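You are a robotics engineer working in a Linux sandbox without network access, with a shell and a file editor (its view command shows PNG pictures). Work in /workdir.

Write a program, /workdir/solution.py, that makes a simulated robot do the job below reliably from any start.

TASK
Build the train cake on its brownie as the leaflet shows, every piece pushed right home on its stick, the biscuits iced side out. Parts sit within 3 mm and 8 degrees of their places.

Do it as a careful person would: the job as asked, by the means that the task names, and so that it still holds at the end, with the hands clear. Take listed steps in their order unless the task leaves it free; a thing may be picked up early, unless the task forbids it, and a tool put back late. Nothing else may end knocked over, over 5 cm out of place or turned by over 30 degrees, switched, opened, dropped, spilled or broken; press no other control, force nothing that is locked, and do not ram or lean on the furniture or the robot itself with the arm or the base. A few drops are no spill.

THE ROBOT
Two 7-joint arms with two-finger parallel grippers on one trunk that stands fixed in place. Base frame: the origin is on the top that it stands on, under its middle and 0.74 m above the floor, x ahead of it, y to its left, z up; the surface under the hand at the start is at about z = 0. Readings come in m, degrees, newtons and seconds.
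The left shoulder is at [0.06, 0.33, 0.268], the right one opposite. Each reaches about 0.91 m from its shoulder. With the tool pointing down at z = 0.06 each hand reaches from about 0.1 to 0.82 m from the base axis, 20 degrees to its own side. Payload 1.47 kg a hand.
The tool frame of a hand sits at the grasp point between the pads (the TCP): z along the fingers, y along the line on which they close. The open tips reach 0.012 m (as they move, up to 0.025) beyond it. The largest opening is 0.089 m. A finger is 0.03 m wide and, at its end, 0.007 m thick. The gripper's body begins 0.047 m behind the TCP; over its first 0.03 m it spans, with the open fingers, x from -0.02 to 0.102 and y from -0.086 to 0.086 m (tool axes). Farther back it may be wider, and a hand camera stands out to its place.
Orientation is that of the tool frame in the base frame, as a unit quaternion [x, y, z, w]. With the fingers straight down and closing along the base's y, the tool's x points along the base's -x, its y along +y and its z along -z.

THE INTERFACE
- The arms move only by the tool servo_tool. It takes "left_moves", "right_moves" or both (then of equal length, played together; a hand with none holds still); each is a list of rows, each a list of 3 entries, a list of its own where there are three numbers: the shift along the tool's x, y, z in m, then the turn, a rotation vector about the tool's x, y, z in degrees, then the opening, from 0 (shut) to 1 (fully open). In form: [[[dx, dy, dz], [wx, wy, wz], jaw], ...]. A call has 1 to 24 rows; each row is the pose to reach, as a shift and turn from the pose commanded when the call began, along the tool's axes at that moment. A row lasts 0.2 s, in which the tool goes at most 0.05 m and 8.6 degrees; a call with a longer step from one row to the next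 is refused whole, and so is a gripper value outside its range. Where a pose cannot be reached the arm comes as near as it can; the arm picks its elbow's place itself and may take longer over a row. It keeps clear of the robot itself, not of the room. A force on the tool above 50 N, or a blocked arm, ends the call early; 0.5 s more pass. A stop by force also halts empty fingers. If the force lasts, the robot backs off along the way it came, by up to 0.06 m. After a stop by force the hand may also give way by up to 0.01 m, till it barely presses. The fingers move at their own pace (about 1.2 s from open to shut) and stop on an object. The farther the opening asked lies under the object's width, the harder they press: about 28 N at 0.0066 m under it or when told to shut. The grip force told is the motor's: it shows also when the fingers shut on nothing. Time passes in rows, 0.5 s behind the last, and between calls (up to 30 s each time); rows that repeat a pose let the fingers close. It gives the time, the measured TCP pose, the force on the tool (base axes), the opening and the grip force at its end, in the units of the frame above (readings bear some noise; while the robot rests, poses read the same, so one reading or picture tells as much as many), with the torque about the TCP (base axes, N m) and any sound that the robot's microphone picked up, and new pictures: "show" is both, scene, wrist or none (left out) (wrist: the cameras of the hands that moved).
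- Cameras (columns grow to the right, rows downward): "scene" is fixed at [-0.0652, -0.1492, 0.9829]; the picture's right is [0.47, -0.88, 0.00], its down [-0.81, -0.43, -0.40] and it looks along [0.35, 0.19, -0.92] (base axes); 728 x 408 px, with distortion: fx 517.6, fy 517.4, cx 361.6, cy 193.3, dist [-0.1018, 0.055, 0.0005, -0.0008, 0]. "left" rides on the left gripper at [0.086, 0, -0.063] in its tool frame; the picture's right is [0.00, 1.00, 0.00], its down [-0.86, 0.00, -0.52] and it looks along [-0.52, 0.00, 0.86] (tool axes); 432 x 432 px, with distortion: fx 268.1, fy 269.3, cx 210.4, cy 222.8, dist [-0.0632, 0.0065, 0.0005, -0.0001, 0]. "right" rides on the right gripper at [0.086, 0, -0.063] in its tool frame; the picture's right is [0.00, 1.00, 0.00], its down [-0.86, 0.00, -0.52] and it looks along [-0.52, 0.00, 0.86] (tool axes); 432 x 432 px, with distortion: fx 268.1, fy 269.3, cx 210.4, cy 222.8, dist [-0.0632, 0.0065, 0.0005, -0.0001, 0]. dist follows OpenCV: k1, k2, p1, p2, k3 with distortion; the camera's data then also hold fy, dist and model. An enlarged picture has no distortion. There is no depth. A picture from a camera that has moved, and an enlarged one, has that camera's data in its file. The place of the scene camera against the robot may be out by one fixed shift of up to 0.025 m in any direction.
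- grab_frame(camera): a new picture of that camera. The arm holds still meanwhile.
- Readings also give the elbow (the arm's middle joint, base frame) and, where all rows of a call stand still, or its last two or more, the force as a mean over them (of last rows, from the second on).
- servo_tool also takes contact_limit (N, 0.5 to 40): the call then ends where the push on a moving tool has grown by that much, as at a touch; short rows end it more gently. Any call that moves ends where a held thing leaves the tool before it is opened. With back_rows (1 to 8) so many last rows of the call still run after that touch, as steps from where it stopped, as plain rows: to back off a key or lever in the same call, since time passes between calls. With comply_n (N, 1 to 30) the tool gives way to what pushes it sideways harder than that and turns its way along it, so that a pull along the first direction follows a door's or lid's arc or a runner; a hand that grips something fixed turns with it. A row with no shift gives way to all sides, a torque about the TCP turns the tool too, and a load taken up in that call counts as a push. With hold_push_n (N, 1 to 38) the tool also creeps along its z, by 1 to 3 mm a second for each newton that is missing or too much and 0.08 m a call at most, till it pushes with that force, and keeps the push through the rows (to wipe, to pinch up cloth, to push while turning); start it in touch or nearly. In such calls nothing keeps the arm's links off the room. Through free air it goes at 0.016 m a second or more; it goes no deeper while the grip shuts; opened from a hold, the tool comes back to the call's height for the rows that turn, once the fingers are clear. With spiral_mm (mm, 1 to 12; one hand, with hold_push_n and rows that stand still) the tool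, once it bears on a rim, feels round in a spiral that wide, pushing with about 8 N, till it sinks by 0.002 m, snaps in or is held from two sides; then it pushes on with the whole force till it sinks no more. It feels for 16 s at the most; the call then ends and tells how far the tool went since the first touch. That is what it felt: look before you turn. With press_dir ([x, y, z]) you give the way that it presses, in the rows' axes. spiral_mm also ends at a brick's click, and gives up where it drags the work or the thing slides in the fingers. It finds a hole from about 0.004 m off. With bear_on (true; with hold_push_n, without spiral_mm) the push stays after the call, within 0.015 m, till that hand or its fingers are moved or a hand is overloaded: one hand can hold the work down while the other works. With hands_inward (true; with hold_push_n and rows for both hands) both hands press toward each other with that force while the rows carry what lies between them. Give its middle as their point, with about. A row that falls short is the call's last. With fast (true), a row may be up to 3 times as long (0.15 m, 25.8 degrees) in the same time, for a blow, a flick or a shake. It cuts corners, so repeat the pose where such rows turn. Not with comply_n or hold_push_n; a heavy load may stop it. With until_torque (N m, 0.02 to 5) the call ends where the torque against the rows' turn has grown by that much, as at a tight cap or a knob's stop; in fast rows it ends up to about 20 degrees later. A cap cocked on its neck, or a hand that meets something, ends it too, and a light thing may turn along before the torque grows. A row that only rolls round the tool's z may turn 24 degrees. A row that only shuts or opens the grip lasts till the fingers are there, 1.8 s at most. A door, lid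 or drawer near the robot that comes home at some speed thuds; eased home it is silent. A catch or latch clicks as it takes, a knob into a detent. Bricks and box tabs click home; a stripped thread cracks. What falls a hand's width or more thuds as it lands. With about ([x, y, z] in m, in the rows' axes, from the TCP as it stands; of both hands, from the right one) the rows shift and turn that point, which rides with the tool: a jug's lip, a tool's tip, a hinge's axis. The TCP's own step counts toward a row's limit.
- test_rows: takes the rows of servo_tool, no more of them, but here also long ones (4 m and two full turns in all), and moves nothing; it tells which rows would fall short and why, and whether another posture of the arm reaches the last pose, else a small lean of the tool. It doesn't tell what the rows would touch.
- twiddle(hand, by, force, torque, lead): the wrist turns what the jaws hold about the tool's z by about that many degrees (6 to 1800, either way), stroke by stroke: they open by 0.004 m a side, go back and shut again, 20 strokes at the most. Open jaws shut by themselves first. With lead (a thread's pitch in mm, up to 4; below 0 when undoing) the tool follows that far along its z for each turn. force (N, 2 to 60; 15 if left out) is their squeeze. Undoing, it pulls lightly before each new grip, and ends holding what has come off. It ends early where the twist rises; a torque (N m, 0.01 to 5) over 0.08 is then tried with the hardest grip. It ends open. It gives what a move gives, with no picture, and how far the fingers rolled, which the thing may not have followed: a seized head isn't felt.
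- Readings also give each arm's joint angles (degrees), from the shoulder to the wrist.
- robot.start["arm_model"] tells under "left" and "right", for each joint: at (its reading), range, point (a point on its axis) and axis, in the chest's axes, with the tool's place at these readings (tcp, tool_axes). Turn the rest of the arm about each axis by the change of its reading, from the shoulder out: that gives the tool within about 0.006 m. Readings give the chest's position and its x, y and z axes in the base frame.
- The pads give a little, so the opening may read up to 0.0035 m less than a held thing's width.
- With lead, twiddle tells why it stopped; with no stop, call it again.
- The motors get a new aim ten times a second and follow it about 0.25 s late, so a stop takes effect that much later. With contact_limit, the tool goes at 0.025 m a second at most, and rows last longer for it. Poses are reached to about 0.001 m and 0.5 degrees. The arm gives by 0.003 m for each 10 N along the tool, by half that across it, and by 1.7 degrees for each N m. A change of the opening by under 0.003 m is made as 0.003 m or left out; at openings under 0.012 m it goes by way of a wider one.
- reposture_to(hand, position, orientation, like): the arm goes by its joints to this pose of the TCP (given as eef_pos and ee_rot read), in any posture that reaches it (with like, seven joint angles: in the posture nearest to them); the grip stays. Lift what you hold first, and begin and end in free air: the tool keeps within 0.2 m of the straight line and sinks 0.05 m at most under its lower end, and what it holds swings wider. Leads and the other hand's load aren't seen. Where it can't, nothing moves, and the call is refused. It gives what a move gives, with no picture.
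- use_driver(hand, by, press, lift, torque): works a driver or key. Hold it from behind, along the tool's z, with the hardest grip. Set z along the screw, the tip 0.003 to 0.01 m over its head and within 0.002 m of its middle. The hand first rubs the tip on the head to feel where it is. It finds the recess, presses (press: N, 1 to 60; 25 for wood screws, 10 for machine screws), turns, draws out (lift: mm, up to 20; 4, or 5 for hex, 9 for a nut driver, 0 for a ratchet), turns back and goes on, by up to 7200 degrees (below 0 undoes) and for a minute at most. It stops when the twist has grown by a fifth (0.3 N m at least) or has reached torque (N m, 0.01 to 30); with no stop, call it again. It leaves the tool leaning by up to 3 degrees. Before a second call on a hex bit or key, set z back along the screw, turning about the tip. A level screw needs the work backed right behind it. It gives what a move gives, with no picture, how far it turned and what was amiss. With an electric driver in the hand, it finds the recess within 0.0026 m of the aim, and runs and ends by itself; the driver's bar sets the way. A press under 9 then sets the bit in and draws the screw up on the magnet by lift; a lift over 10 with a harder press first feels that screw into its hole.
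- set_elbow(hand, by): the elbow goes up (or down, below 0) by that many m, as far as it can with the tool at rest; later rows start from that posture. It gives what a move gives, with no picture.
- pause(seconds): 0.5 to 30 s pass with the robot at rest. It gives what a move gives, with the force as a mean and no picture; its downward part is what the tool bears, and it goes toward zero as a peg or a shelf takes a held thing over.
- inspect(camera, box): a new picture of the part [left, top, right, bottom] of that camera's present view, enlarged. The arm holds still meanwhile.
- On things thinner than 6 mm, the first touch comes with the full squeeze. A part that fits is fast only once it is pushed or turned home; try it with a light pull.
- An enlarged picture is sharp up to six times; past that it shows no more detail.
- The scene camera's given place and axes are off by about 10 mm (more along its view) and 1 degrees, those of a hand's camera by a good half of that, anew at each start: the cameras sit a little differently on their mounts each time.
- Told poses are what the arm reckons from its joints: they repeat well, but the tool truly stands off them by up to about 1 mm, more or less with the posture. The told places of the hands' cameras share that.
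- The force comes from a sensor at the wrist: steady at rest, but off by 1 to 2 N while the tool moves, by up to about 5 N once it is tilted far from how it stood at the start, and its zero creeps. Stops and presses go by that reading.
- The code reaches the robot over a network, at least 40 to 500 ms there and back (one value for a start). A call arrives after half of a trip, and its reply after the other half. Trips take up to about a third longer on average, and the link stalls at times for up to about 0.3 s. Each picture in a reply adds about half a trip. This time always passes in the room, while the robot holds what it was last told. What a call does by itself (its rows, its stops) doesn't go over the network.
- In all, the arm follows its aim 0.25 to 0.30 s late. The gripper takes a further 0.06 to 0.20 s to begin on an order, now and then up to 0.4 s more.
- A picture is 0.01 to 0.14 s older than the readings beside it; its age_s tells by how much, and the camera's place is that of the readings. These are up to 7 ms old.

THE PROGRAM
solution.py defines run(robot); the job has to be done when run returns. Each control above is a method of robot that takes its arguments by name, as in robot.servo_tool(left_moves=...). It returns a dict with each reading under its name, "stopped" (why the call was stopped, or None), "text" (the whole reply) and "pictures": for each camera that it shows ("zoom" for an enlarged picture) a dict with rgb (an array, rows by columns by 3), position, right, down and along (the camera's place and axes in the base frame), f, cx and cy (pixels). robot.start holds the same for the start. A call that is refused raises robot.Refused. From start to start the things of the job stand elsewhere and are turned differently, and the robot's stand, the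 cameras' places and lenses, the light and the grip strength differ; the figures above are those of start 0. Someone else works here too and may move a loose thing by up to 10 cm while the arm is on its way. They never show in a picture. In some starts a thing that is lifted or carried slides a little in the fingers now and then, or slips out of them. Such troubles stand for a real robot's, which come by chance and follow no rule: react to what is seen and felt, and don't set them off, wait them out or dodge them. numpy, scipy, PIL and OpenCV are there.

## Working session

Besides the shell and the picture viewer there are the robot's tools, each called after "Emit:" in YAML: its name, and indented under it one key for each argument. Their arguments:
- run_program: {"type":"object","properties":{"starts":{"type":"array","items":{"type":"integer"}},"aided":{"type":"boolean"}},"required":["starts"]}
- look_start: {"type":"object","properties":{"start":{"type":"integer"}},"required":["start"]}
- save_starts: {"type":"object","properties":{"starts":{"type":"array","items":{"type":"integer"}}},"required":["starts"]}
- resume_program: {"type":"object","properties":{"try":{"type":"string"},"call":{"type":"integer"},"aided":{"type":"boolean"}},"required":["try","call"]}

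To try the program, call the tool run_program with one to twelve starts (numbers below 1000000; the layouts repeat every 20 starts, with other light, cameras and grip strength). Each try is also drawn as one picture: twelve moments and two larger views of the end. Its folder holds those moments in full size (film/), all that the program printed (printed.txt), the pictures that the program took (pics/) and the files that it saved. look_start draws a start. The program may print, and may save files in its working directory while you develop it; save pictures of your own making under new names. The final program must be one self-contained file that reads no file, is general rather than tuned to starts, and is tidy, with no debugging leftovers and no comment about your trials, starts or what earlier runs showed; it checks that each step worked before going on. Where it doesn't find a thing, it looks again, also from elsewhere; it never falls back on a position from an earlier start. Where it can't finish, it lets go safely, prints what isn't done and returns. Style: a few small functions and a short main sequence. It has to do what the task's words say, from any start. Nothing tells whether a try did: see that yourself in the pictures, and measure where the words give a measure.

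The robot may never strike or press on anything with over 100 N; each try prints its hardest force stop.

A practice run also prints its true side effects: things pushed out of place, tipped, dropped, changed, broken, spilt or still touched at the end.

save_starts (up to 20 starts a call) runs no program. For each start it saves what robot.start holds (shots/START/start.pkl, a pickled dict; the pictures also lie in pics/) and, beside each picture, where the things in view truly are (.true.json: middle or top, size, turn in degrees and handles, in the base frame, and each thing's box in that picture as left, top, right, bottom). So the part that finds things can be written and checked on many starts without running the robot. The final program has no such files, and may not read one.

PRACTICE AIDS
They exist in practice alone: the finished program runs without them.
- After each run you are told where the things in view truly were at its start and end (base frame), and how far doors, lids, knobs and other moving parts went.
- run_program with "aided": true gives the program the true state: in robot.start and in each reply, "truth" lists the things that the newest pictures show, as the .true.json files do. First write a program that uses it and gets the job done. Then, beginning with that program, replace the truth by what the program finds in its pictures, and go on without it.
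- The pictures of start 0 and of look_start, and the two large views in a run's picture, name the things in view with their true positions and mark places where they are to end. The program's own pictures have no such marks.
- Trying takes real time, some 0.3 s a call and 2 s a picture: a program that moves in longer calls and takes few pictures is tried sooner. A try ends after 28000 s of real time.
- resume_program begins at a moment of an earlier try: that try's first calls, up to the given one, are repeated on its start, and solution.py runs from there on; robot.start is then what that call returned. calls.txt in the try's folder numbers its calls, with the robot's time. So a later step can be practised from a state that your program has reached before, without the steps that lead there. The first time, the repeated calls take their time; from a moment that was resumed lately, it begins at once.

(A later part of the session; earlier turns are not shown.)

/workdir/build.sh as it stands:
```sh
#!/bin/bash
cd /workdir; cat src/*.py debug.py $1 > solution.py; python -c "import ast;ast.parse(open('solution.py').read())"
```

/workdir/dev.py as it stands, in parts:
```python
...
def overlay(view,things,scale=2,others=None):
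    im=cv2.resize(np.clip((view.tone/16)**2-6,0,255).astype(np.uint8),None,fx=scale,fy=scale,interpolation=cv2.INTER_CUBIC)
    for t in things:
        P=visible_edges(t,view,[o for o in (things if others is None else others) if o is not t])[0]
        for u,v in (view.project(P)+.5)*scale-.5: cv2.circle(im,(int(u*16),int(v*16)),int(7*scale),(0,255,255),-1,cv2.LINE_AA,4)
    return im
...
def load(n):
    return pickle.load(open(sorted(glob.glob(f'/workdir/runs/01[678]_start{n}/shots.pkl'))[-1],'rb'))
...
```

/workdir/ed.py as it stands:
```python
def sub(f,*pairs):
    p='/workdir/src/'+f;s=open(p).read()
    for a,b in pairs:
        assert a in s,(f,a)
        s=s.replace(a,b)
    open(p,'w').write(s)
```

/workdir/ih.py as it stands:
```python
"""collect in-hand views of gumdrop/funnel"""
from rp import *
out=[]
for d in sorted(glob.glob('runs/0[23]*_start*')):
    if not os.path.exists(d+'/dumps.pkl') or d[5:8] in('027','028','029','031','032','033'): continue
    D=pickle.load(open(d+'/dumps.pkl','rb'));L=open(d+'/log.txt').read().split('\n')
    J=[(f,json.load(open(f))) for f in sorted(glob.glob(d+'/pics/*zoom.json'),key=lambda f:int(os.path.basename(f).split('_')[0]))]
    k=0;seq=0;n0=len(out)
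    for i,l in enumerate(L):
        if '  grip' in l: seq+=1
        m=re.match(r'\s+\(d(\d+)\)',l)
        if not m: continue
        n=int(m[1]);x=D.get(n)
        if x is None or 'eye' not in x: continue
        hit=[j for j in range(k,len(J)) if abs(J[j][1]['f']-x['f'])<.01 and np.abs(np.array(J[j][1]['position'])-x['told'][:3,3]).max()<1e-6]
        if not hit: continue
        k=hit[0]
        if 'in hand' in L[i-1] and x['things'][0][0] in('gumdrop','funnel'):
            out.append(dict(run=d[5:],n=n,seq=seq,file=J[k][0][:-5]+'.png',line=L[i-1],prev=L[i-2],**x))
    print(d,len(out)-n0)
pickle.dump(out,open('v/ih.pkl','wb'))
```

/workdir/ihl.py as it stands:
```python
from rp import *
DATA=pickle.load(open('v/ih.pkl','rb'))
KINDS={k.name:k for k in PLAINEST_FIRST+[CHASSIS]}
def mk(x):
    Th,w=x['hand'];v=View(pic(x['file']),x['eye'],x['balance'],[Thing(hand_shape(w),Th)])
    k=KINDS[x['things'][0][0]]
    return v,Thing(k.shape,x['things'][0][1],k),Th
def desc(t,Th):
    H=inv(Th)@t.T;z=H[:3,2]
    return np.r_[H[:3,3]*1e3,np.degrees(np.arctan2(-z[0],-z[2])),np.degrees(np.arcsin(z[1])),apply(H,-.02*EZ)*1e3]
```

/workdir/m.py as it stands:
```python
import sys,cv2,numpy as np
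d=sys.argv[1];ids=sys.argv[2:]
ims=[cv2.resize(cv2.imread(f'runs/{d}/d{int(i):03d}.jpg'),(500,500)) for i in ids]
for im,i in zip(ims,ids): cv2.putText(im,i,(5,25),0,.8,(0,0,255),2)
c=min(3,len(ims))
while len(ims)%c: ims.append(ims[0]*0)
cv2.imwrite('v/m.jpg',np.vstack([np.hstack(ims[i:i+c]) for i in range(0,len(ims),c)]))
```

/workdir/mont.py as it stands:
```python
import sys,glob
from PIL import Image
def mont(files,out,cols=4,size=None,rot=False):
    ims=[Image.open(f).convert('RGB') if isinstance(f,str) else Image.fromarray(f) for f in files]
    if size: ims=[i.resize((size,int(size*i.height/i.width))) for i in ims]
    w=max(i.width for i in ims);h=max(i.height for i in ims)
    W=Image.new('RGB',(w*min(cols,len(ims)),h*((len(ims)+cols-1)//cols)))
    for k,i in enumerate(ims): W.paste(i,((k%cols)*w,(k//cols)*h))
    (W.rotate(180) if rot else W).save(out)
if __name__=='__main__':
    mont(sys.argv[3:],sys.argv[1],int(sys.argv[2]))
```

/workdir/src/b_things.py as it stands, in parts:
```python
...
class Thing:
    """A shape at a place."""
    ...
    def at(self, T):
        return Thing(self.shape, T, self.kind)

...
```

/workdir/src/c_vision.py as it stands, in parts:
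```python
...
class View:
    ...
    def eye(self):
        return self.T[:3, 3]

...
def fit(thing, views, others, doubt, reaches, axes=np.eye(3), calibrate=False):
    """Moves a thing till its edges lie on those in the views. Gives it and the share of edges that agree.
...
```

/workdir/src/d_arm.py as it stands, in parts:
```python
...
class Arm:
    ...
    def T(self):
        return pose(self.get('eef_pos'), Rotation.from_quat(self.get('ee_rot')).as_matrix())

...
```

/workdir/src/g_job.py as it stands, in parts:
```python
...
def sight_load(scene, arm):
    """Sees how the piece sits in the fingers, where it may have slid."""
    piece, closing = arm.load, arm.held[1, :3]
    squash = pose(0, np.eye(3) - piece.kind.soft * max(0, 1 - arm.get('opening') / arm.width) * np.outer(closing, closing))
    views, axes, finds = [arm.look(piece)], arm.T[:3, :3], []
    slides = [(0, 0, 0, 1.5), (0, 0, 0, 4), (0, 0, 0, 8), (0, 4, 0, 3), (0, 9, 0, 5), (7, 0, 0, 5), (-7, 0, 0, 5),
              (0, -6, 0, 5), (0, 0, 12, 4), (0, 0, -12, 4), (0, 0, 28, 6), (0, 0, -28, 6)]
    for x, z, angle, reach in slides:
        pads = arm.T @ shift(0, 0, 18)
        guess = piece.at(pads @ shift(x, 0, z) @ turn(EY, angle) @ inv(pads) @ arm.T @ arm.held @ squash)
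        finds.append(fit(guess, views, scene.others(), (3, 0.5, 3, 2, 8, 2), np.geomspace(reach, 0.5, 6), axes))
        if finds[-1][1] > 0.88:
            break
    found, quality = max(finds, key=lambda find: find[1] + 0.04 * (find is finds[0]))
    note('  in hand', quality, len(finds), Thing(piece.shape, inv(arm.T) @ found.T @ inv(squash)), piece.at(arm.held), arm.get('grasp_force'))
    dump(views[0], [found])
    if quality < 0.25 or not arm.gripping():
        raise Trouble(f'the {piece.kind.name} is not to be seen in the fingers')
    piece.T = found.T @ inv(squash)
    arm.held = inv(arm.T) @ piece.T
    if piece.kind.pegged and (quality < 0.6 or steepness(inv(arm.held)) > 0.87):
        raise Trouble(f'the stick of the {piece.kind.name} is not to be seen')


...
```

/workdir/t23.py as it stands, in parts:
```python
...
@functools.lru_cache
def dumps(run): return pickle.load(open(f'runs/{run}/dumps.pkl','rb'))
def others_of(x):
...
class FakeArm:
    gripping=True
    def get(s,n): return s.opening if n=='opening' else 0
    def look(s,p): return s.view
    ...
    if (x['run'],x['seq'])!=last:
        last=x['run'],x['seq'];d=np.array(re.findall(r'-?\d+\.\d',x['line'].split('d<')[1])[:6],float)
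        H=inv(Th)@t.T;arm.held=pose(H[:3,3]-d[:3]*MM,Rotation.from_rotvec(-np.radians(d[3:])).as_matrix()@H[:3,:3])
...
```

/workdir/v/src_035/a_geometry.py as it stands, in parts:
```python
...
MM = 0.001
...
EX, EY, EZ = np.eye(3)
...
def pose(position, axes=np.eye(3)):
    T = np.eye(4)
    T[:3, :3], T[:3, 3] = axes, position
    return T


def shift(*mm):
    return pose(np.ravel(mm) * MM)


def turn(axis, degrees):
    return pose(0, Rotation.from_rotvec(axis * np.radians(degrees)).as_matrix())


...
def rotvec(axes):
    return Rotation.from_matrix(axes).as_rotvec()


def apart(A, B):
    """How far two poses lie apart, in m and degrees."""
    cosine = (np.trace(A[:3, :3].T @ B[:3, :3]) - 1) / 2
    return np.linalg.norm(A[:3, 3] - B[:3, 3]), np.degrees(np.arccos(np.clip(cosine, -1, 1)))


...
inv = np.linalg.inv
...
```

```bash
cd /workdir && export OMP_NUM_THREADS=1 OPENBLAS_NUM_THREADS=1 && ./build.sh && cat rp.py dev.py | head -60; grep -h -A0 "in hand" runs/035_start4[1347]/log.txt | head -0; awk '/=====/{s=$0} /in hand|grip|felt|TROUBLE|seated/{ if (s ~ /buffer/) print FILENAME": "$0}' runs/035_start41/log.txt runs/035_start43/log.txt runs/035_start47/log.txt runs/035_start65/log.txt | cut -c 10-190
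```

```text
"""views from a run's pics folder"""
from dev import *
import os,re
def pic(f):
    d=json.load(open(f[:-4]+'.json'));d['rgb']=cv2.imread(f)[...,::-1].copy();return d
class Run:
    def __init__(s,run):
        s.dir=f'/workdir/runs/{run}';s.n=int(run.split('start')[1]);s.files=sorted(glob.glob(s.dir+'/pics/*.png'),key=lambda f:int(os.path.basename(f).split('_')[0]))
        st=pickle.load(open(f'/workdir/shots/{s.n%20}/start.pkl','rb'))
        class R: start=st
        s.mount={k:Arm(R,k).mount for k in('left','right')}
        f=s.dir+'/eyes.pkl'
        if os.path.exists(f): s.eye,s.bal=pickle.load(open(f,'rb'));return
        s.eye,s.bal={},{};C=[t for t in true_things(s.n) if t.kind is CHASSIS][0]
        for side in s.mount:
            fs=[x for x in s.files if x.endswith(side+'.png')][1:6];s.bal[side]=white_balance(pic(fs[0]));s.eye[side]=np.eye(4)
            V=[s.view(x,side) for x in fs]
            c,q=fit(C,V,[],(20,20,2,.5,.5,10),(10,8,8,6,5,4,3,2,1.5,1,.7),calibrate=True);s.eye[side]=inv(V[0].told)@V[0].T;print(side,q,s.eye[side][:3,3]*1e3)
        pickle.dump((s.eye,s.bal),open(f,'wb'))
    def view(s,f,side,w=.0888):
        p=pic(f);T=camera_pose(p)@inv(s.mount[side]);v=View(p,s.eye[side],s.bal[side],[Thing(hand_shape(w),T)]);v.tool=T;v.name=os.path.basename(f);return v
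    def zooms(s,point,far=.3):
        """zoom pictures centred on a point"""
        out=[]
        for f in s.files:
            if 'zoom' in f:
                p=json.load(open(f[:-4]+'.json'));x=apply(inv(camera_pose(p)),point)
                if 0<x[2]<far and np.hypot(p['cx']+p['f']*x[0]/x[2]-216,p['cy']+p['f']*x[1]/x[2]-216)<70 and p['f']/x[2]>4500: out.append(f)
        return out
import pickle,json,glob,time,sys
from mont import mont
exec(''.join(open(f).read() for f in sorted(glob.glob('/workdir/src/*.py'))))
note=lambda *a,**k:None
np.set_printoptions(precision=2,suppress=True,linewidth=200)
def truth(n):
    out={}
    for f in glob.glob(f'/workdir/shots/{n%20}/pics/*.true.json'):
        for t in json.load(open(f))['things']: out[(t['name'],tuple(t['centre']))]=t
    return list(out.values())
def true_things(n):
    out=[]
    for t in truth(n):
        c,Y,nm=np.array(t['centre']),turn(EZ,t['yaw']-90),t['name']
        P=pose(c)@Y
        if 'chassis' in nm: out.append(Thing(CHASSIS.shape,P@shift(0,0,-69),CHASSIS))
        for key,k in(('large',LARGE),('small',SMALL),('ring',RING),('chocolate biscuit',BISCUIT)):
            if nm.startswith(key): out.append(Thing(k.shape,P@turn(EY,90),k))
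        if 'boiler' in nm: out.append(Thing(BOILER.shape,P@shift(-8,0,-.5),BOILER))
        if 'cab' in nm: out.append(Thing(CAB.shape,P@shift(0,0,-34),CAB))
        if 'roof' in nm: out.append(Thing(ROOF.shape,P@shift(0,0,-11),ROOF))
        if 'gum' in nm: out.append(Thing(GUMDROP.shape,P@turn(EY,-t['tilt']),GUMDROP))
        if 'funnel' in nm: out.append(Thing(FUNNEL.shape,P@turn(EY,t['tilt'])@shift(0,0,-10),FUNNEL))
        if 'board' in nm: out.append(Thing(board_shape(1 if 'first' in nm else -1),P@turn(EZ,180)@shift(0,0,-16)))
        if 'leaflet' in nm: out.append(Thing(leaflet_shape(),P@turn(EZ,180)@shift(-96.5,0,-133)@turn(EY,-60),LEAFLET))
    return out
def overlay(view,things,scale=2,others=None):
    im=cv2.resize(np.clip((view.tone/16)**2-6,0,255).astype(np.uint8),None,fx=scale,fy=scale,interpolation=cv2.INTER_CUBIC)
    for t in things:
        P=visible_edges(t,view,[o for o in (things if others is None else others) if o is not t])[0]
        for u,v in (view.project(P)+.5)*scale-.5: cv2.circle(im,(int(u*16),int(v*16)),int(7*scale),(0,255,255),-1,cv2.LINE_AA,4)
start41/log.txt:  741   grip 4.50 21.10 20.70
start41/log.txt:  745   in hand 0.97 1 @[11.5 0.8 21.5] d<[0.7 0.8 0.4] [0.0 0.6 0.5]> 21.40
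start41/log.txt:  756   in hand 0.98 1 @[11.2 0.7 21.4] d<[-0.3 -0.1 -0.1] [-0.0 0.2 -0.5]> 21.20
start41/log.txt:  761   in hand 0.90 1 @[11.3 0.6 21.5] d<[0.1 -0.1 0.0] [-0.0 -0.3 -0.2]> 21.30
start41/log.txt:  786   felt to -1.50
start41/log.txt:  793   seated right buffer 0.76 5 <[0.0 -0.1 -0.0] [0.2 -0.6 -0.0]>
start41/log.txt:  827   grip 4.50 21.10 22.10
start41/log.txt:  832   in hand 0.81 12 @[-11.9 0.4 21.3] d<[-0.2 0.4 0.4] [0.0 0.3 0.1]> 21.20
start41/log.txt:  849   in hand 0.91 1 @[-10.4 -0.2 20.3] d<[1.5 -0.5 -1.0] [0.0 -1.5 -0.3]> 21.00
start41/log.txt:  854   in hand 0.91 7 @[-14.8 -0.6 23.1] d<[-4.4 -0.4 2.9] [0.0 -1.9 -0.3]> 20.70
start41/log.txt:  884   felt to -3
start41/log.txt:  890   seated left buffer 0.94 3 <[0.0 -0.1 -8.0] [0.8 -0.2 0.0]>
start41/log.txt:  903   seated left buffer 0.95 3 <[0.7 0.1 -7.7] [1.1 0.1 -0.0]>
start41/log.txt:  922   grip 4.50 21.50 21.30
start41/log.txt:  938   felt to -1.50
start41/log.txt:  944   seated left buffer 0.71 5 <[0.0 -0.1 0.2] [0.1 0.5 0.0]>
start43/log.txt:  797   grip 4.50 21.10 16.50
start43/log.txt:  801   in hand 0.73 12 @[-12.2 -0.4 21.1] d<[0.2 -0.4 -0.3] [0.0 -1.4 -0.4]> 16.00
start43/log.txt:  816   in hand 0.85 12 @[-11.3 -0.8 20.4] d<[1.0 -0.4 -0.6] [-0.0 0.6 0.5]> 16.00
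start43/log.txt:  822   in hand 0.93 1 @[-11.3 -0.7 20.5] d<[-0.0 0.1 0.1] [-0.0 -0.4 0.2]> 16.10
start43/log.txt:  847   felt to 0.00
start43/log.txt:  855   seated right buffer 0.96 1 <[-0.0 -0.0 -1.2] [-0.0 0.3 -0.0]>
start43/log.txt:  888   grip 4.50 21.70 16.30
start43/log.txt:  892   in hand 0.72 12 @[-12.0 -0.2 20.7] d<[0.1 -0.2 -0.5] [-0.0 2.4 -0.1]> 16.00
start43/log.txt:  907   in hand 0.80 12 @[-11.3 -0.4 20.5] d<[0.7 -0.3 -0.2] [-0.0 0.9 -0.1]> 16.20
start43/log.txt:  913   in hand 0.86 12 @[-7.7 -0.5 18.0] d<[3.5 -0.1 -2.6] [-0.0 1.7 -0.4]> 16.30
start43/log.txt:  947   felt to 1.50
start43/log.txt:  955   seated left buffer 0.57 5 <[0.1 0.0 -4.2] [0.7 -1.2 -0.0]>
start43/log.txt:  972   seated left buffer 0.86 5 <[1.0 0.0 -10.6] [1.1 -9.0 -0.0]>
start43/log.txt:  994   grip 4.50 21.10 16.00
start43/log.txt: 1000   felt to 7.57
start43/log.txt: 1005   seated left buffer 0.81 5 <[0.2 -0.1 -10.9] [-0.1 -4.3 0.0]>
start43/log.txt: 1018   seated left buffer 0.93 4 <[0.8 -0.1 -10.0] [1.0 -8.6 -0.0]>
start43/log.txt: 1037   grip 4.50 21.10 16.30
start43/log.txt: 1047   felt to 4.02
start43/log.txt: 1055   seated left buffer 0.87 3 <[0.2 -0.3 -9.7] [-0.1 -4.5 -0.0]>
start43/log.txt: 1067   seated left buffer 0.95 3 <[0.6 0.1 -9.2] [1.1 -5.2 -0.0]>
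start43/log.txt: 1085   grip 4.50 21.10 16.50
start43/log.txt: 1096   felt to 1.69
start43/log.txt: 1101   seated left buffer 0.88 3 <[-0.2 -0.1 -6.5] [0.5 0.2 0.0]>
start43/log.txt: 1114   seated left buffer 0.95 2 <[0.5 0.1 -5.8] [0.5 1.6 -0.0]>
start43/log.txt: 1130   grip 4.50 21.70 15.90
start43/log.txt: 1144   felt to -1.50
start43/log.txt: 1149   seated left buffer 0.97 1 <[-0.2 -0.1 -1.4] [0.0 0.6 0.0]>
start43/log.txt: 1872   seated right buffer 1.00 1 <[-0.1 -0.0 -3.1] [0.2 -0.4 -0.0]>
start43/log.txt: 1888   seated right buffer 0.92 2 <[0.5 -0.0 -4.3] [0.7 1.8 -0.0]>
start43/log.txt: 1926   grip 4.50 22.00 16.60
start43/log.txt: 1944   felt to -1.50
start43/log.txt: 1955   seated right buffer 0.94 1 <[0.0 0.0 -1.8] [-0.2 -0.2 -0.0]>
start43/log.txt: 1968   seated right buffer 0.94 1 <[0.7 -0.1 -0.5] [0.1 -0.4 0.0]>
start47/log.txt:  793   grip 4.50 21.30 16.60
start47/log.txt:  797   in hand 0.79 12 @[-12.6 0.5 21.4] d<[-0.1 0.5 0.2] [-0.0 -1.0 0.3]> 16.50
start47/log.txt:  811   in hand 0.86 12 @[-13.2 -0.2 20.5] d<[-0.6 -0.7 -0.8] [0.0 -0.3 -0.4]> 16.30
start47/log.txt:  815   in hand 0.88 1 @[-13.5 -0.3 20.2] d<[-0.3 -0.1 -0.3] [0.0 -0.3 -0.1]> 16.50
start47/log.txt:  835   felt to 0.00
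start47/log.txt:  841   seated right buffer 0.94 1 <[-0.1 -0.0 -2.0] [0.2 -0.2 0.0]>
start47/log.txt:  850   seated right buffer 0.91 1 <[0.7 0.1 -1.3] [0.8 -0.7 0.0]>
start47/log.txt:  881   grip 4.50 21.70 16.30
start47/log.txt:  885   in hand 0.81 12 @[-12.4 0.2 21.0] d<[-0.5 0.2 0.4] [-0.0 -1.6 0.2]> 16.80
start47/log.txt:  902   in hand 0.88 7 @[-17.2 -0.1 23.0] d<[-4.7 -0.3 1.9] [0.0 -3.6 -0.3]> 16.60
start47/log.txt:  907   in hand 0.90 2 @[-16.5 -0.4 22.4] d<[0.7 -0.4 -0.6] [0.0 -0.0 -0.3]> 16.20
start47/log.txt:  931   felt to -3
start47/log.txt:  935   seated left buffer 0.93 3 <[-0.0 -0.0 -7.7] [0.7 -0.0 0.0]>
start47/log.txt:  951   seated left buffer 0.93 3 <[0.7 0.2 -7.2] [0.7 -0.3 -0.0]>
start47/log.txt:  969   grip 4.50 21.70 15.90
start47/log.txt:  980   felt to -1.50
start47/log.txt:  986   seated left buffer 0.67 5 <[-0.0 -0.1 0.1] [0.2 -0.1 -0.0]>
start65/log.txt:  775   grip 4.50 22.00 17.00
start65/log.txt:  779   in hand 0.93 1 @[11.5 1.1 20.9] d<[0.1 1.1 0.2] [0.0 1.4 0.6]> 16.60
start65/log.txt:  790   in hand 0.95 1 @[11.7 1.1 20.6] d<[0.2 -0.1 -0.3] [-0.0 -0.4 -0.1]> 16.70
start65/log.txt:  794   in hand 0.88 1 @[11.7 1.3 20.4] d<[-0.0 0.2 -0.3] [0.0 0.0 0.1]> 16.40
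start65/log.txt:  816   felt to -1.50
start65/log.txt:  821   seated right buffer 0.76 5 <[0.0 0.1 0.2] [0.0 0.6 -0.0]>
start65/log.txt:  864   grip 4.50 21.30 16.60
start65/log.txt:  869   in hand 0.68 12 @[-12.0 0.2 18.0] d<[-0.0 0.2 0.2] [-0.0 -1.2 0.2]> 16.90
start65/log.txt:  886   in hand 0.84 12 @[-16.1 -0.2 20.2] d<[-4.0 -0.4 2.2] [0.0 -1.0 -0.3]> 16.70
start65/log.txt:  891   in hand 0.91 1 @[-15.4 -0.6 19.5] d<[0.6 -0.4 -0.7] [-0.0 0.4 0.0]> 16.10
start65/log.txt:  913   felt to 0.00
start65/log.txt:  919   seated left buffer 0.71 5 <[0.1 -0.1 -1.9] [0.8 0.8 0.0]>
start65/log.txt:  928   seated left buffer 0.96 1 <[0.6 0.2 -0.4] [-0.4 -0.5 -0.0]>
```

```bash
cd /workdir && sed -n '/===== left buffer/,/===== boiler /p' runs/035_start41/log.txt | cut -c1-200 | head -70
```

```text
 793 ===== left buffer 479.70 412.70
 809       flips 0.85 0.00
 809   recheck ring sweet 0.85 @[244.3 -395.6 34.8] d<[-0.7 0.2 -1.4] [0.0 -6.0 2.8]>
 809   confirm brownie 0.74 @[312.0 -69.8 70.4] d<[-1.8 -1.3 1.2] [-0.3 -0.2 0.0]>
 809   confirm cab 0.63 @[310.1 -203.2 43.6] d<[-0.4 1.4 1.4] [0.7 -0.8 -0.2]>
 809   confirm roof 0.65 @[438.3 -268.6 20.0] d<[0.6 0.4 -0.6] [0.2 -0.2 -0.0]>
 809   confirm chocolate biscuit 0.46 @[318.4 -395.4 39.9] d<[-1.0 0.3 -0.1] [0.0 1.2 -0.4]>
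 809   confirm gumdrop 0.88 @[291.0 -269.7 28.5] d<[-0.8 1.2 -0.3] [-0.9 -0.5 0.1]>
 809   confirm ring sweet 0.44 @[244.3 -395.9 34.8] d<[0.0 -0.3 -0.1] [0.0 0.1 0.8]>
 815 plan right 5.91 grasp 3.47 strain [0.0 0.9] crowd [0.7 0.8] checks 580 <[256.4 -395.6 55.7] az 0 lean 0 to 0> <[211.0 -90.1 59.8] az -180 lean 0 to 0>
 819   confirm ring sweet 0.90 @[244.6 -395.9 34.9] d<[0.3 -0.3 0.1] [-0.0 0.1 -0.0]>
 821   confirm ring sweet 0.84 @[244.7 -396.2 34.8] d<[0.4 -0.6 -0.0] [-0.0 -0.0 -0.0]>
     (d041)
 827   grip 4.50 21.10 22.10
 832   in hand 0.81 12 @[-11.9 0.4 21.3] d<[-0.2 0.4 0.4] [0.0 0.3 0.1]> 21.20
     (d042)
 833 plan right 1.78 grasp 0 strain [0.9] crowd [0.8] checks 9 <[211.0 -90.5 60.2] az -180 lean 0 to -40>
 845   confirm brownie 0.73 @[312.3 -69.6 69.3] d<[-1.2 -1.2 0.2] [-0.3 -0.5 -0.2]>
 849   in hand 0.91 1 @[-10.4 -0.2 20.3] d<[1.5 -0.5 -1.0] [0.0 -1.5 -0.3]> 21.00
     (d043)
 850   base 0.61 @[312.6 -69.5 68.6] d<[-1.2 -1.2 -0.5] [-0.4 -0.2 -0.3]>
     (d044)
 854   in hand 0.91 7 @[-14.8 -0.6 23.1] d<[-4.4 -0.4 2.9] [0.0 -1.9 -0.3]> 20.70
     (d045)
 855   base 0.61 @[313.1 -69.5 68.6] d<[0.7 -0.1 -0.0] [-0.1 -0.1 -0.0]>
     (d046)
 860     out 21.40 push 0.10 side [-0.0 0.1 0.1] g 20.80 [0.1 -0.9 0.2]
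 862     out 18.40 push 0.10 side [0.0 0.2 -0.1] g 21.30 [-0.2 -0.4 0.1]
 864     out 15.40 push 0.30 side [0.0 0.4 -0.2] g 21.00 [0.2 -0.3 -0.3]
 867     out 12.40 push 2.31 side [0.0 -0.3 -1.8] g 21.00 [0.2 -0.6 -0.9]
 869     out 12.40 push 2.01 side [0.0 -0.3 -2.4] g 21.60 [0.3 -0.5 -0.4]
 873     out 3.00 push 1.51 side [0.0 -0.0 -1.6] g 21.00 [-0.3 -0.6 -0.5]
 876     out 1.50 push -0.10 side [0.0 -0.4 -0.9] g 20.90 [0.5 -0.5 -0.3]
 877     out 0.00 push 0.00 side [0.0 -0.0 -0.2] g 20.70 [-0.1 -0.6 -0.5]
 880     out -1.50 push 0.10 side [0.0 0.1 -0.2] g 21.40 [-0.1 -0.2 -0.6]
 884     out -3 push 0.30 side [0.0 -0.8 -0.4] g 20.50 [0.2 -0.4 -0.6]
 884   felt to -3
 889   base 0.69 @[320.5 -69.2 69.0] d<[7.6 0.3 0.3] [-0.0 -0.1 0.7]>
     (d047)
 890   seated left buffer 0.94 3 <[0.0 -0.1 -8.0] [0.8 -0.2 0.0]>
     (d048)
 903   base 0.77 @[321.0 -69.2 68.0] d<[0.0 0.3 -1.0] [0.3 0.4 0.2]>
     (d049)
 903   seated left buffer 0.95 3 <[0.7 0.1 -7.7] [1.1 0.1 -0.0]>
     (d050)
 908 plan right 2.92 grasp 2.07 strain [0.1] crowd [0.8] checks 709 <[218.1 -91.6 51.6] az 1 lean 0 to 1>
 913   confirm ring sweet 0.94 @[223.1 -91.4 37.4] d<[0.6 0.1 -0.2] [-0.0 -0.0 -1.0]>
 915   confirm ring sweet 1.00 @[223.4 -91.4 37.3] d<[1.0 0.1 -0.3] [-0.0 0.2 -1.0]>
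     (d051)
 922   grip 4.50 21.50 21.30
 927     out 4.65 push 0.20 side [-0.0 0.0 -0.2] g 21.00 [-0.1 0.7 0.1]
 928     out 3.00 push 0.20 side [-0.0 0.2 -0.1] g 20.80 [-0.6 0.0 0.0]
 930     out 1.50 push 0.20 side [-0.0 0.1 -0.0] g 21.00 [0.3 0.4 -0.3]
 933     out 0.00 push 2.70 side [-0.0 0.2 0.5] g 21.20 [-1.0 0.3 -0.2]
 938     out -1.50 push 4.61 side [0.0 -0.8 1.7] g 20.70 [-1.7 0.5 0.1]
 938   felt to -1.50
 943   base 0.96 @[322.9 -69.6 67.8] d<[1.8 -0.3 -0.2] [0.0 0.1 0.1]>
     (d052)
 944   seated left buffer 0.71 5 <[0.0 -0.1 0.2] [0.1 0.5 0.0]>
     (d053)
 944 ===== boiler 488.10 607.90
```

```bash
cd /workdir && python m.py 035_start41 42 43 45 41 44 46
```

```text
(no output)
```

View /workdir/v/m.jpg

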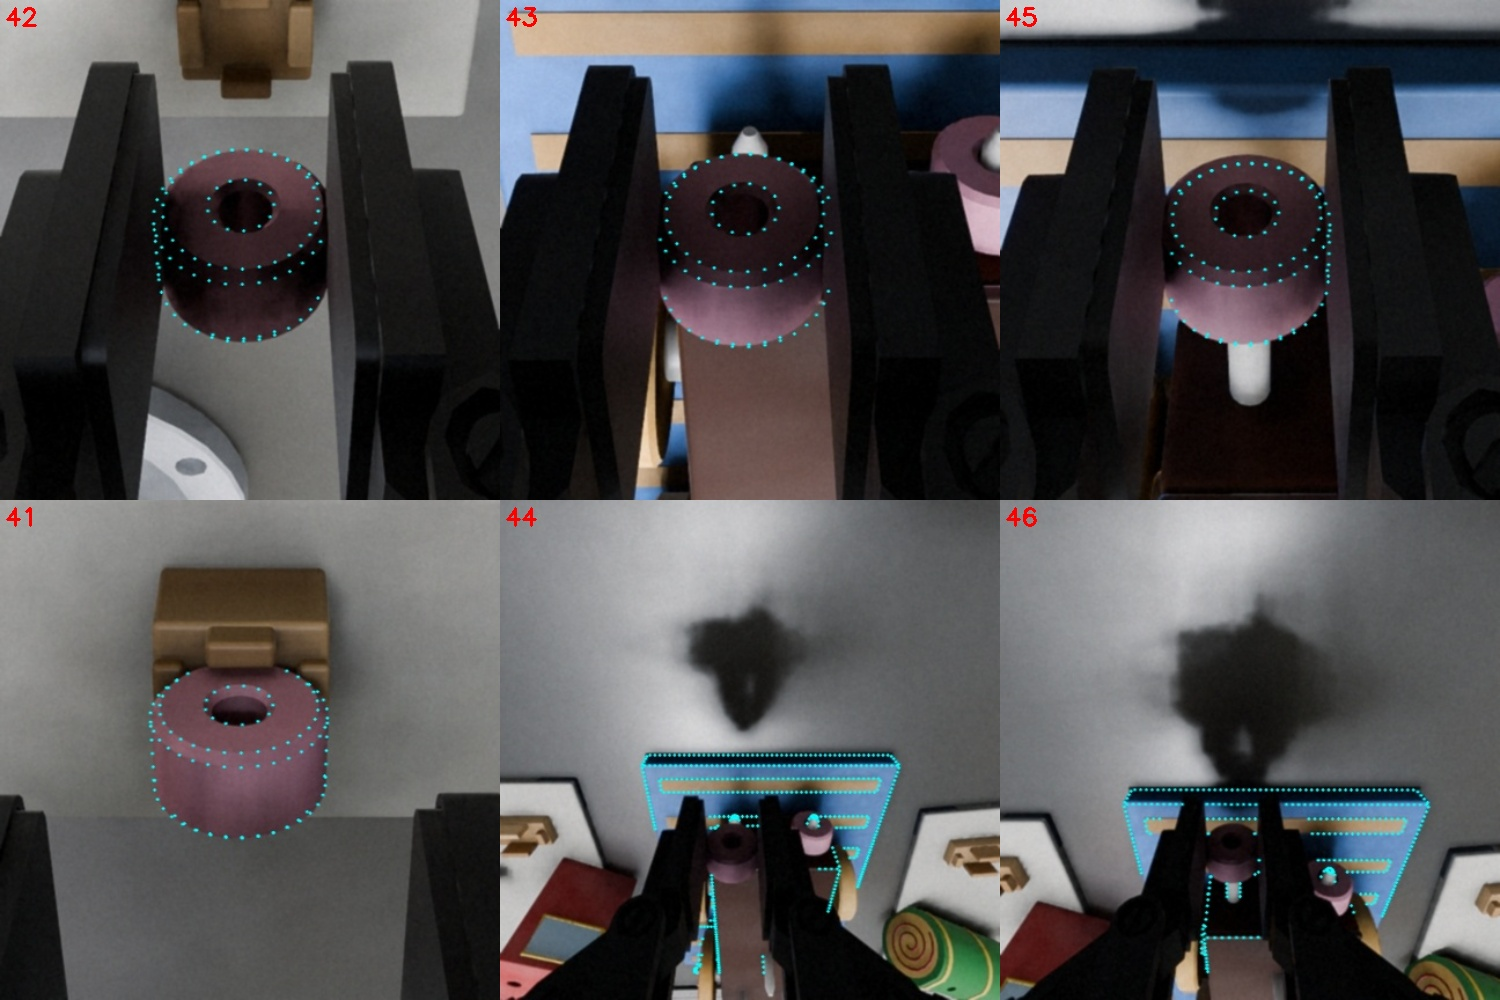

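```bash
cd /workdir && export OMP_NUM_THREADS=1 OPENBLAS_NUM_THREADS=1 && sed -e "s/ and x\['things'\]\[0\]\[0\] in('gumdrop','funnel')//" -e "s#v/ih.pkl#v/ihall.pkl#" -e "s#runs/0\[23\]\*_start\*#runs/03[45]_start*#" ih.py > ihall.py && python ihall.py | tr '\n' ' ' && sed -i "s#DATA=pickle.load(open('v/ih.pkl','rb'))#DATA=pickle.load(open(os.environ.get('IH','v/ih.pkl'),'rb'))#" ihl.py && sed -i 's/    gripping=True/    def gripping(s): return True/' t23.py && cat > t34.py <<'EOF'
"""replay in-hand sequences of any kind; prints change from the grip's prior"""
from ihl import *
import functools
@functools.lru_cache
def dumps(run): return pickle.load(open(f'runs/{run}/dumps.pkl','rb'))
def others_of(x):
    D=dumps(x['run'])
    for n in (x['n']+1,x['n']-1,x['n']-2,x['n']-3):
        if n in D and D[n]['others']:
            return [Thing(KINDS[k].shape,T,KINDS[k]) for k,T in D[n]['others']+D[n]['things'] if k in KINDS and np.linalg.norm(T[:3,3]-x['things'][0][1][:3,3])>.01 and (k!=x['things'][0][0] or n>x['n'])]
    return []
class FakeArm:
    def gripping(s): return True
    def get(s,n): return s.opening if n=='opening' else 0
    def look(s,p): return s.view
class FakeScene:
    def others(s): return s.o
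LOG=[]
def note(*a): LOG.append(a)
dump=lambda *a:None
import dev;dev.note=note;dev.dump=dump
arm,scene,last=FakeArm(),FakeScene(),None;ims=[]
which=sys.argv[1];show_=[int(a) for a in sys.argv[2:]]
rows=[];jumps=[];oldj=[]
for i,x in enumerate(DATA):
    if not x['things'][0][0].startswith(which): continue
    v,t,Th=mk(x);arm.view,arm.T,arm.opening,scene.o=v,Th,x['hand'][1],others_of(x)
    H=inv(Th)@t.T
    if (x['run'],x['seq'])!=last:
        last=x['run'],x['seq'];d=np.array(re.findall(r'-?\d+\.\d',x['line'].split('d<')[1])[:6],float)
        arm.held=pose(H[:3,3]-d[:3]*MM,Rotation.from_rotvec(-np.radians(d[3:])).as_matrix()@H[:3,:3]);H0=arm.held.copy()
        arm.load=t.at(Th@arm.held);arm.width=min(t.kind.grasps,key=lambda g:abs(g.width-arm.opening-.003*t.kind.soft)).width
        rows.append(['%-12s g%3.0f'%(x['run'],np.degrees(np.arctan2(-Th[2,0],-Th[2,2]))),0]);prev=oldprev=H0
    try: sight_load(scene,arm)
    except Trouble as e: rows[-1][0]+=' | %d lost'%i;continue
    dn=(arm.held-H0)[:3,3]*1e3;do=(H-H0)[:3,3]*1e3;a=np.degrees(rotvec(arm.held[:3,:3]@H0[:3,:3].T))[1]
    jumps.append(apart(arm.held,prev)[0]*1e3);oldj.append(apart(H,oldprev)[0]*1e3);prev,oldprev=arm.held,H
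    rows[-1][0]+=' | %4d %.2f %4.1f %4.1f %3.0f (%4.1f %4.1f)'%(i,LOG[-1][1],dn[0],dn[2],a,do[0],do[2]);rows[-1][1]=max(rows[-1][1],np.linalg.norm(dn),np.linalg.norm(do),abs(a)/3)
    if i in show_:
        im=overlay(v,[arm.load],others=scene.o)[...,::-1];im=cv2.resize(im,(500,500));cv2.putText(im,str(i),(5,25),0,.8,(0,0,255),2);ims.append(im)
for r,m in rows:
    if m>float(os.environ.get('TH',2.2)) or 'lost' in r: print(r)
print(len(rows),'seqs; jump percentiles 50/80/95 new',np.percentile(jumps,[50,80,95]),'old',np.percentile(oldj,[50,80,95]))
if ims:
    while len(ims)%3: ims.append(ims[0]*0)
    cv2.imwrite('v/m.jpg',np.vstack([np.hstack(ims[i:i+3]) for i in range(0,len(ims),3)]))
EOF
python - <<'EOF'
from ed import sub
sub('g_job.py',("""    views, axes, finds = [arm.look(piece)], arm.T[:3, :3], []
    slides = [(0, 0, 0, 1.5), (0, 0, 0, 4), (0, 0, 0, 8), (0, 4, 0, 3), (0, 9, 0, 5), (7, 0, 0, 5), (-7, 0, 0, 5),
              (0, -6, 0, 5), (0, 0, 12, 4), (0, 0, -12, 4), (0, 0, 28, 6), (0, 0, -28, 6)]
    for x, z, angle, reach in slides:
        pads = arm.T @ shift(0, 0, 18)
        guess = piece.at(pads @ shift(x, 0, z) @ turn(EY, angle) @ inv(pads) @ arm.T @ arm.held @ squash)
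        finds.append(fit(guess, views, scene.others(), (3, 0.5, 3, 2, 8, 2), np.geomspace(reach, 0.5, 6), axes))
""","""    views, finds = [arm.look(piece)], []
    pads = arm.T @ shift(0, 0, 18) @ turn(EY, np.degrees(np.arctan2(-arm.T[2, 0], -arm.T[2, 2])))  # z points downhill
    slides = [(0, 0, 0, 1.5), (0, 0, 0, 4), (0, 0, 0, 8), (0, 4, 0, 3), (0, 9, 0, 5), (0, -6, 0, 5), (0, 0, 12, 4), (0, 0, -12, 4)]
    slides += [(7, 0, 0, 5), (-7, 0, 0, 5), (0, 0, 28, 6), (0, 0, -28, 6)] * piece.kind.soft
    doubt = (3 if piece.kind.soft else 0.15, 0.5, 3, 2, 8, 2)
    for x, z, angle, reach in slides:
        guess = piece.at(pads @ shift(x, 0, z) @ turn(EY, angle) @ inv(pads) @ arm.T @ arm.held @ squash)
        finds.append(fit(guess, views, scene.others(), doubt, np.geomspace(reach, 0.5, 6), pads[:3, :3]))
"""))
EOF
IH=v/ihall.pkl python t34.py ring
```

```text
runs/034_start31 49 runs/034_start32 38 runs/034_start33 38 runs/034_start34 59 runs/034_start35 38 runs/034_start36 42 runs/034_start37 43 runs/034_start38 38 runs/034_start39 51 runs/034_start46 43 runs/034_start48 46 runs/034_start49 41 runs/035_start40 38 runs/035_start41 38 runs/035_start42 38 runs/035_start43 38 runs/035_start44 38 runs/035_start47 39 runs/035_start54 24 runs/035_start55 38 runs/035_start57 39 runs/035_start65 38 runs/035_start68 43 runs/035_start69 39 034_start31  g  0 |   15 0.86 -0.0 -1.3  -3 (-0.6 -0.8) |   16 0.87  0.0 -2.2  -3 (-0.4 -1.9) |   17 0.85  0.0 -2.1  -2 (-0.3 -1.9)
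034_start34  g  0 |  140 0.74 -0.0 -0.0   0 ( 1.2 -1.4) |  141 0.89  0.1 -1.2  -1 ( 2.1 -2.7) |  142 0.90  0.1 -1.2  -1 ( 1.7 -2.3)
034_start35  g 16 |  196 0.95 -0.1 -0.4  -0 (-0.5 -0.1) |  197 0.80  0.0  0.1  -0 (-2.0  1.9) |  198 0.87 -0.0 -0.1  -0 (-1.9  1.5)
034_start36  g  3 |  234 0.75  0.0  0.2   1 ( 0.3  0.0) |  235 0.88 -0.0 -1.0   2 (-1.5  0.3) | 236 lost
034_start39  g  1 |  360 0.76  0.0  0.9   0 (-1.5  2.2) |  361 0.85  0.4  1.0   7 (-0.8  1.7) |  362 0.90  0.4  0.7   1 ( 0.3  0.8)
034_start46  g -0 |  411 0.86  0.0  0.7   0 ( 0.9 -0.1) |  412 0.93  0.0  0.3   0 ( 0.4 -0.0) | 413 lost
034_start48  g -0 |  454 0.89 -0.0  0.1  -0 (-0.2  0.3) |  455 0.83 -0.0 -2.4  -1 (-1.3 -1.4) |  456 0.85 -0.0 -2.6  -1 (-1.5 -1.4)
035_start41  g -0 |  579 0.80 -0.0  0.2   0 (-0.2  0.4) |  580 0.89  0.0  0.4  -1 ( 1.3 -0.6) |  581 0.91  0.0  0.3  -1 (-3.0  2.2)
035_start42  g -0 |  617 0.74 -0.0  1.3  -1 ( 0.4  0.9) |  618 0.87  0.0 -0.6  -1 (-1.2  0.3) |  619 0.85  0.0 -0.2  -0 (-2.1  1.2)
035_start43  g  3 |  655 0.71 -0.0 -0.4   2 ( 0.1 -0.5) |  656 0.81 -0.0 -0.0   3 ( 0.8 -0.7) |  657 0.81 -0.0 -0.0   4 ( 4.4 -3.3)
035_start44  g  9 |  693 0.95  0.2  1.0   6 (-0.7  2.1) |  694 0.93  0.2  1.2   7 (-0.9  2.5) |  695 0.93  0.2  1.4   9 (-1.2  2.6)
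035_start47  g -2 |  731 0.80 -0.0  0.0  -2 (-0.5  0.4) |  732 0.83  0.0 -1.1  -3 (-5.2  2.3) |  733 0.90  0.0 -1.4  -3 (-4.5  1.7)
035_start54  g  6 |  770 0.64  0.5  0.4   8 (-0.6  1.2) |  771 0.81  0.6  1.0   6 ( 0.5  1.0) |  772 0.88  0.6  1.0   5 ( 0.7  1.0)
035_start57  g  1 |  829 0.68  0.0  0.4  -0 (-1.4  2.0) |  830 0.89  0.0  0.6  -0 (-2.3  2.4) |  831 0.91  0.0  0.4   0 (-2.6  2.4)
035_start65  g -1 |  871 0.67 -0.0  0.2  -1 ( 0.0  0.2) |  872 0.77  0.0 -0.5  -2 (-4.0  2.4) |  873 0.82  0.0 -0.7  -2 (-3.4  1.7)
035_start68  g 16 |  909 0.83  0.2  0.8  -1 ( 0.0  1.0) |  910 0.88  0.1  0.2  -2 (-0.4  0.6) |  911 0.74 -1.2  1.1 -15 (-4.4  3.1)
035_start69  g  3 |  949 0.70  0.7 -0.6   6 ( 0.5 -0.8) |  950 0.94  0.7 -1.5   3 ( 1.3 -2.1) |  951 0.96  0.7 -1.1   3 ( 1.4 -1.7)
52 seqs; jump percentiles 50/80/95 new [0.57 0.99 1.49] old [0.85 1.32 2.31]
```

```bash
cd /workdir && export OMP_NUM_THREADS=1 OPENBLAS_NUM_THREADS=1 && cat > t35.py <<'EOF'
from ihl import *
for run in sorted(glob.glob('runs/035_start*'))[:12]:
    D=pickle.load(open(run+'/dumps.pkl','rb'))
    G={}
    for n,x in D.items(): G.setdefault(tuple(np.round(x['eye'][:3,3],5)),[]).append(x)
    for k,X in G.items():
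        A=np.vstack([np.c_[x['hand'][0][:3,:3],np.eye(3)] for x in X]);y=np.concatenate([(x['told']-x['hand'][0])[:3,3] for x in X])
        s=np.linalg.lstsq(A,y,rcond=None)[0];r=(y-A@s).reshape(-1,3)*1e3
        A0=A[:,:3];s0=np.linalg.lstsq(A0,y,rcond=None)[0];r0=(y-A0@s0).reshape(-1,3)*1e3
        rot=np.array([np.degrees(rotvec(x['hand'][0][:3,:3].T@x['told'][:3,:3]@(X[0]['hand'][0][:3,:3].T@X[0]['told'][:3,:3]).T)) for x in X])
        print(run[5:],len(X),'m',s[:3]*1e3,'b',s[3:]*1e3,'res',r.std(0),'max',abs(r).max(),'| no b',r0.std(0),'rot',rot.std(0))
EOF
IH=v/ihall.pkl python t35.py
```

```text
035_start40 46 m [ 86.17   0.01 -62.99] b [-0.78 -0.29  0.8 ] res [0.17 0.16 0.21] max 0.5706003088564726 | no b [0.31 0.25 0.23] rot [0.04 0.07 0.04]
035_start40 66 m [ 86.21  -0.   -63.19] b [-0.72 -0.1  -0.46] res [0.19 0.17 0.17] max 0.5797929586033751 | no b [0.23 0.21 0.17] rot [0.06 0.05 0.04]
035_start41 54 m [ 86.2   -0.04 -63.18] b [-0.01 -1.18  1.1 ] res [0.14 0.13 0.16] max 0.4268098780394608 | no b [0.6  0.42 0.18] rot [0.07 0.05 0.05]
035_start41 62 m [ 86.13   0.02 -63.29] b [-0.34 -0.95 -0.82] res [0.13 0.15 0.16] max 0.38857363021382874 | no b [0.36 0.25 0.17] rot [0.05 0.07 0.05]
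035_start42 54 m [ 86.17  -0.07 -63.2 ] b [ 0.99 -0.06  0.79] res [0.15 0.14 0.2 ] max 0.4849460463500349 | no b [0.3  0.23 0.21] rot [0.07 0.04 0.04]
035_start42 62 m [ 86.23  -0.04 -62.89] b [ 0.76 -0.33 -0.32] res [0.15 0.15 0.21] max 0.41946929988233295 | no b [0.19 0.31 0.21] rot [0.06 0.04 0.03]
035_start43 77 m [ 86.25   0.06 -63.19] b [ 0.78  0.66 -0.67] res [0.18 0.16 0.2 ] max 0.4968515779451288 | no b [0.36 0.27 0.22] rot [0.06 0.06 0.05]
035_start43 64 m [ 86.13  -0.01 -63.02] b [0.74 0.92 1.21] res [0.17 0.13 0.2 ] max 0.5363833221429665 | no b [0.33 0.53 0.26] rot [0.06 0.06 0.04]
035_start44 57 m [ 86.26  -0.02 -63.02] b [-1.11 -0.39  1.22] res [0.13 0.17 0.22] max 0.4846177429200459 | no b [0.26 0.32 0.26] rot [0.07 0.07 0.04]
035_start44 57 m [ 86.22  -0.01 -63.08] b [-1.04 -0.08 -0.61] res [0.17 0.17 0.16] max 0.3623476164562184 | no b [0.37 0.4  0.23] rot [0.07 0.05 0.04]
035_start47 68 m [ 86.19   0.01 -63.25] b [ 0.76 -0.63  0.96] res [0.13 0.16 0.15] max 0.38894486596961764 | no b [0.37 0.35 0.21] rot [0.05 0.07 0.04]
035_start47 57 m [ 86.17  -0.02 -63.21] b [ 0.51 -0.73 -0.57] res [0.15 0.2  0.18] max 0.597250628851187 | no b [0.25 0.28 0.19] rot [0.07 0.05 0.04]
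035_start54 27 m [ 86.14  -0.   -63.14] b [-0.48  0.95  1.09] res [0.19 0.16 0.19] max 0.5103659142489947 | no b [0.41 0.38 0.25] rot [0.07 0.05 0.04]
035_start54 48 m [ 86.2   -0.03 -62.98] b [-0.23  0.93 -0.32] res [0.15 0.19 0.17] max 0.44603697243578155 | no b [0.2  0.2  0.17] rot [0.05 0.05 0.05]
035_start55 64 m [ 86.18   0.03 -63.13] b [-0.77 -0.34  0.79] res [0.14 0.12 0.19] max 0.4793074457612456 | no b [0.27 0.29 0.18] rot [0.1  0.07 0.05]
035_start55 49 m [ 86.16  -0.06 -63.16] b [-0.72 -0.07 -0.47] res [0.14 0.13 0.16] max 0.3737865812558777 | no b [0.23 0.23 0.17] rot [0.07 0.06 0.05]
035_start57 56 m [ 86.21  -0.04 -63.09] b [0.5  0.83 1.08] res [0.16 0.1  0.19] max 0.5242864908758943 | no b [0.22 0.41 0.22] rot [0.07 0.07 0.04]
035_start57 61 m [ 86.15   0.01 -63.17] b [ 0.71  0.58 -0.58] res [0.16 0.15 0.15] max 0.35947571544699825 | no b [0.3  0.35 0.18] rot [0.07 0.05 0.04]
035_start65 45 m [ 86.33   0.02 -63.33] b [ 1.02 -0.54  0.9 ] res [0.16 0.12 0.19] max 0.44173281982300483 | no b [0.41 0.3  0.17] rot [0.03 0.06 0.04]
035_start65 69 m [ 86.22   0.04 -63.14] b [ 0.64 -0.78 -0.64] res [0.15 0.14 0.2 ] max 0.48905682327285427 | no b [0.36 0.33 0.22] rot [0.05 0.05 0.03]
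035_start68 48 m [ 86.17  -0.07 -63.78] b [-0.75 -0.12  0.04] res [0.14 0.13 0.2 ] max 0.47364242104987186 | no b [0.21 0.22 0.21] rot [0.1  0.07 0.05]
035_start68 59 m [ 86.21   0.04 -63.2 ] b [-0.67  0.13 -0.46] res [0.16 0.18 0.19] max 0.5112100311413535 | no b [0.25 0.31 0.19] rot [0.06 0.08 0.05]
035_start69 34 m [ 87.5   -0.01 -62.45] b [ 0.23 -0.68  0.63] res [0.16 0.12 0.2 ] max 0.41931216383805925 | no b [0.17 0.27 0.2 ] rot [0.04 0.05 0.04]
035_start69 71 m [ 86.14  -0.06 -63.1 ] b [ 0.05 -0.67 -0.37] res [0.15 0.16 0.15] max 0.41575588867287516 | no b [0.27 0.22 0.16] rot [0.06 0.05 0.05]
```

```bash
cd /workdir && for r in runs/035_start*; do echo -n "${r:5} "; grep calibrated $r/log.txt | awk '{printf "%s %s %s %s %s | ", $3,$5,$6,$7,$10}'; echo; done; ls runs/035_start41 | head -30 | grep -v '^d0'; tail -5 runs/035_start41/calls.txt; python - <<'EOF'
import json,glob
print(glob.glob('/workdir/runs/035_start41/*.json'),glob.glob('/workdir/runs/035_start41/*.txt'))
EOF
```

```text
035_start40 left @[252.2 19.0 69.9] -5.3] | right @[252.7 19.2 67.7] 5.3] | 
035_start41 left @[313.1 -66.8 69.8] 2.1] | right @[312.3 -67.3 68.3] 4.4] | 
035_start42 left @[305.4 -27.9 69.6] 8.6] | right @[305.8 -28.1 68.2] -10.3] | 
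035_start43 left @[235.1 29.0 69.8] -2.9] | right @[235.3 28.7 68.6] -4.6] | 
035_start44 left @[303.1 -15.4 70.1] 9.3] | right @[303.0 -13.9 68.1] 11.4] | 
035_start47 left @[319.2 63.7 68.8] 3.9] | right @[319.1 63.5 68.2] -2.5] | 
035_start54 left @[269.4 25.6 68.3] 0.3] | right @[269.7 25.3 68.1] 2.6] | 
035_start55 left @[254.9 92.7 70.4] -0.2] | right @[255.0 93.1 68.3] -5.1] | 
035_start57 left @[313.5 -25.7 70.0] -4.4] | right @[313.9 -25.8 68.6] -4.2] | 
035_start65 left @[322.2 -4.3 70.4] 4.3] | right @[320.8 -4.7 68.3] -9.0] | 
035_start68 left @[256.2 -84.4 69.3] 1.7] | right @[255.9 -84.2 68.2] 0.7] | 
035_start69 left @[261.1 14.3 70.5] -1.6] | right @[260.0 13.6 68.2] 6.0] | 
calls.txt
660 1078.9 s test_rows
661 1080.2 s servo_tool
662 1080.4 s test_rows
663 1081.8 s servo_tool
664 1086.5 s servo_tool
[] ['/workdir/runs/035_start41/log.txt', '/workdir/runs/035_start41/calls.txt', '/workdir/runs/035_start41/printed.txt']
```

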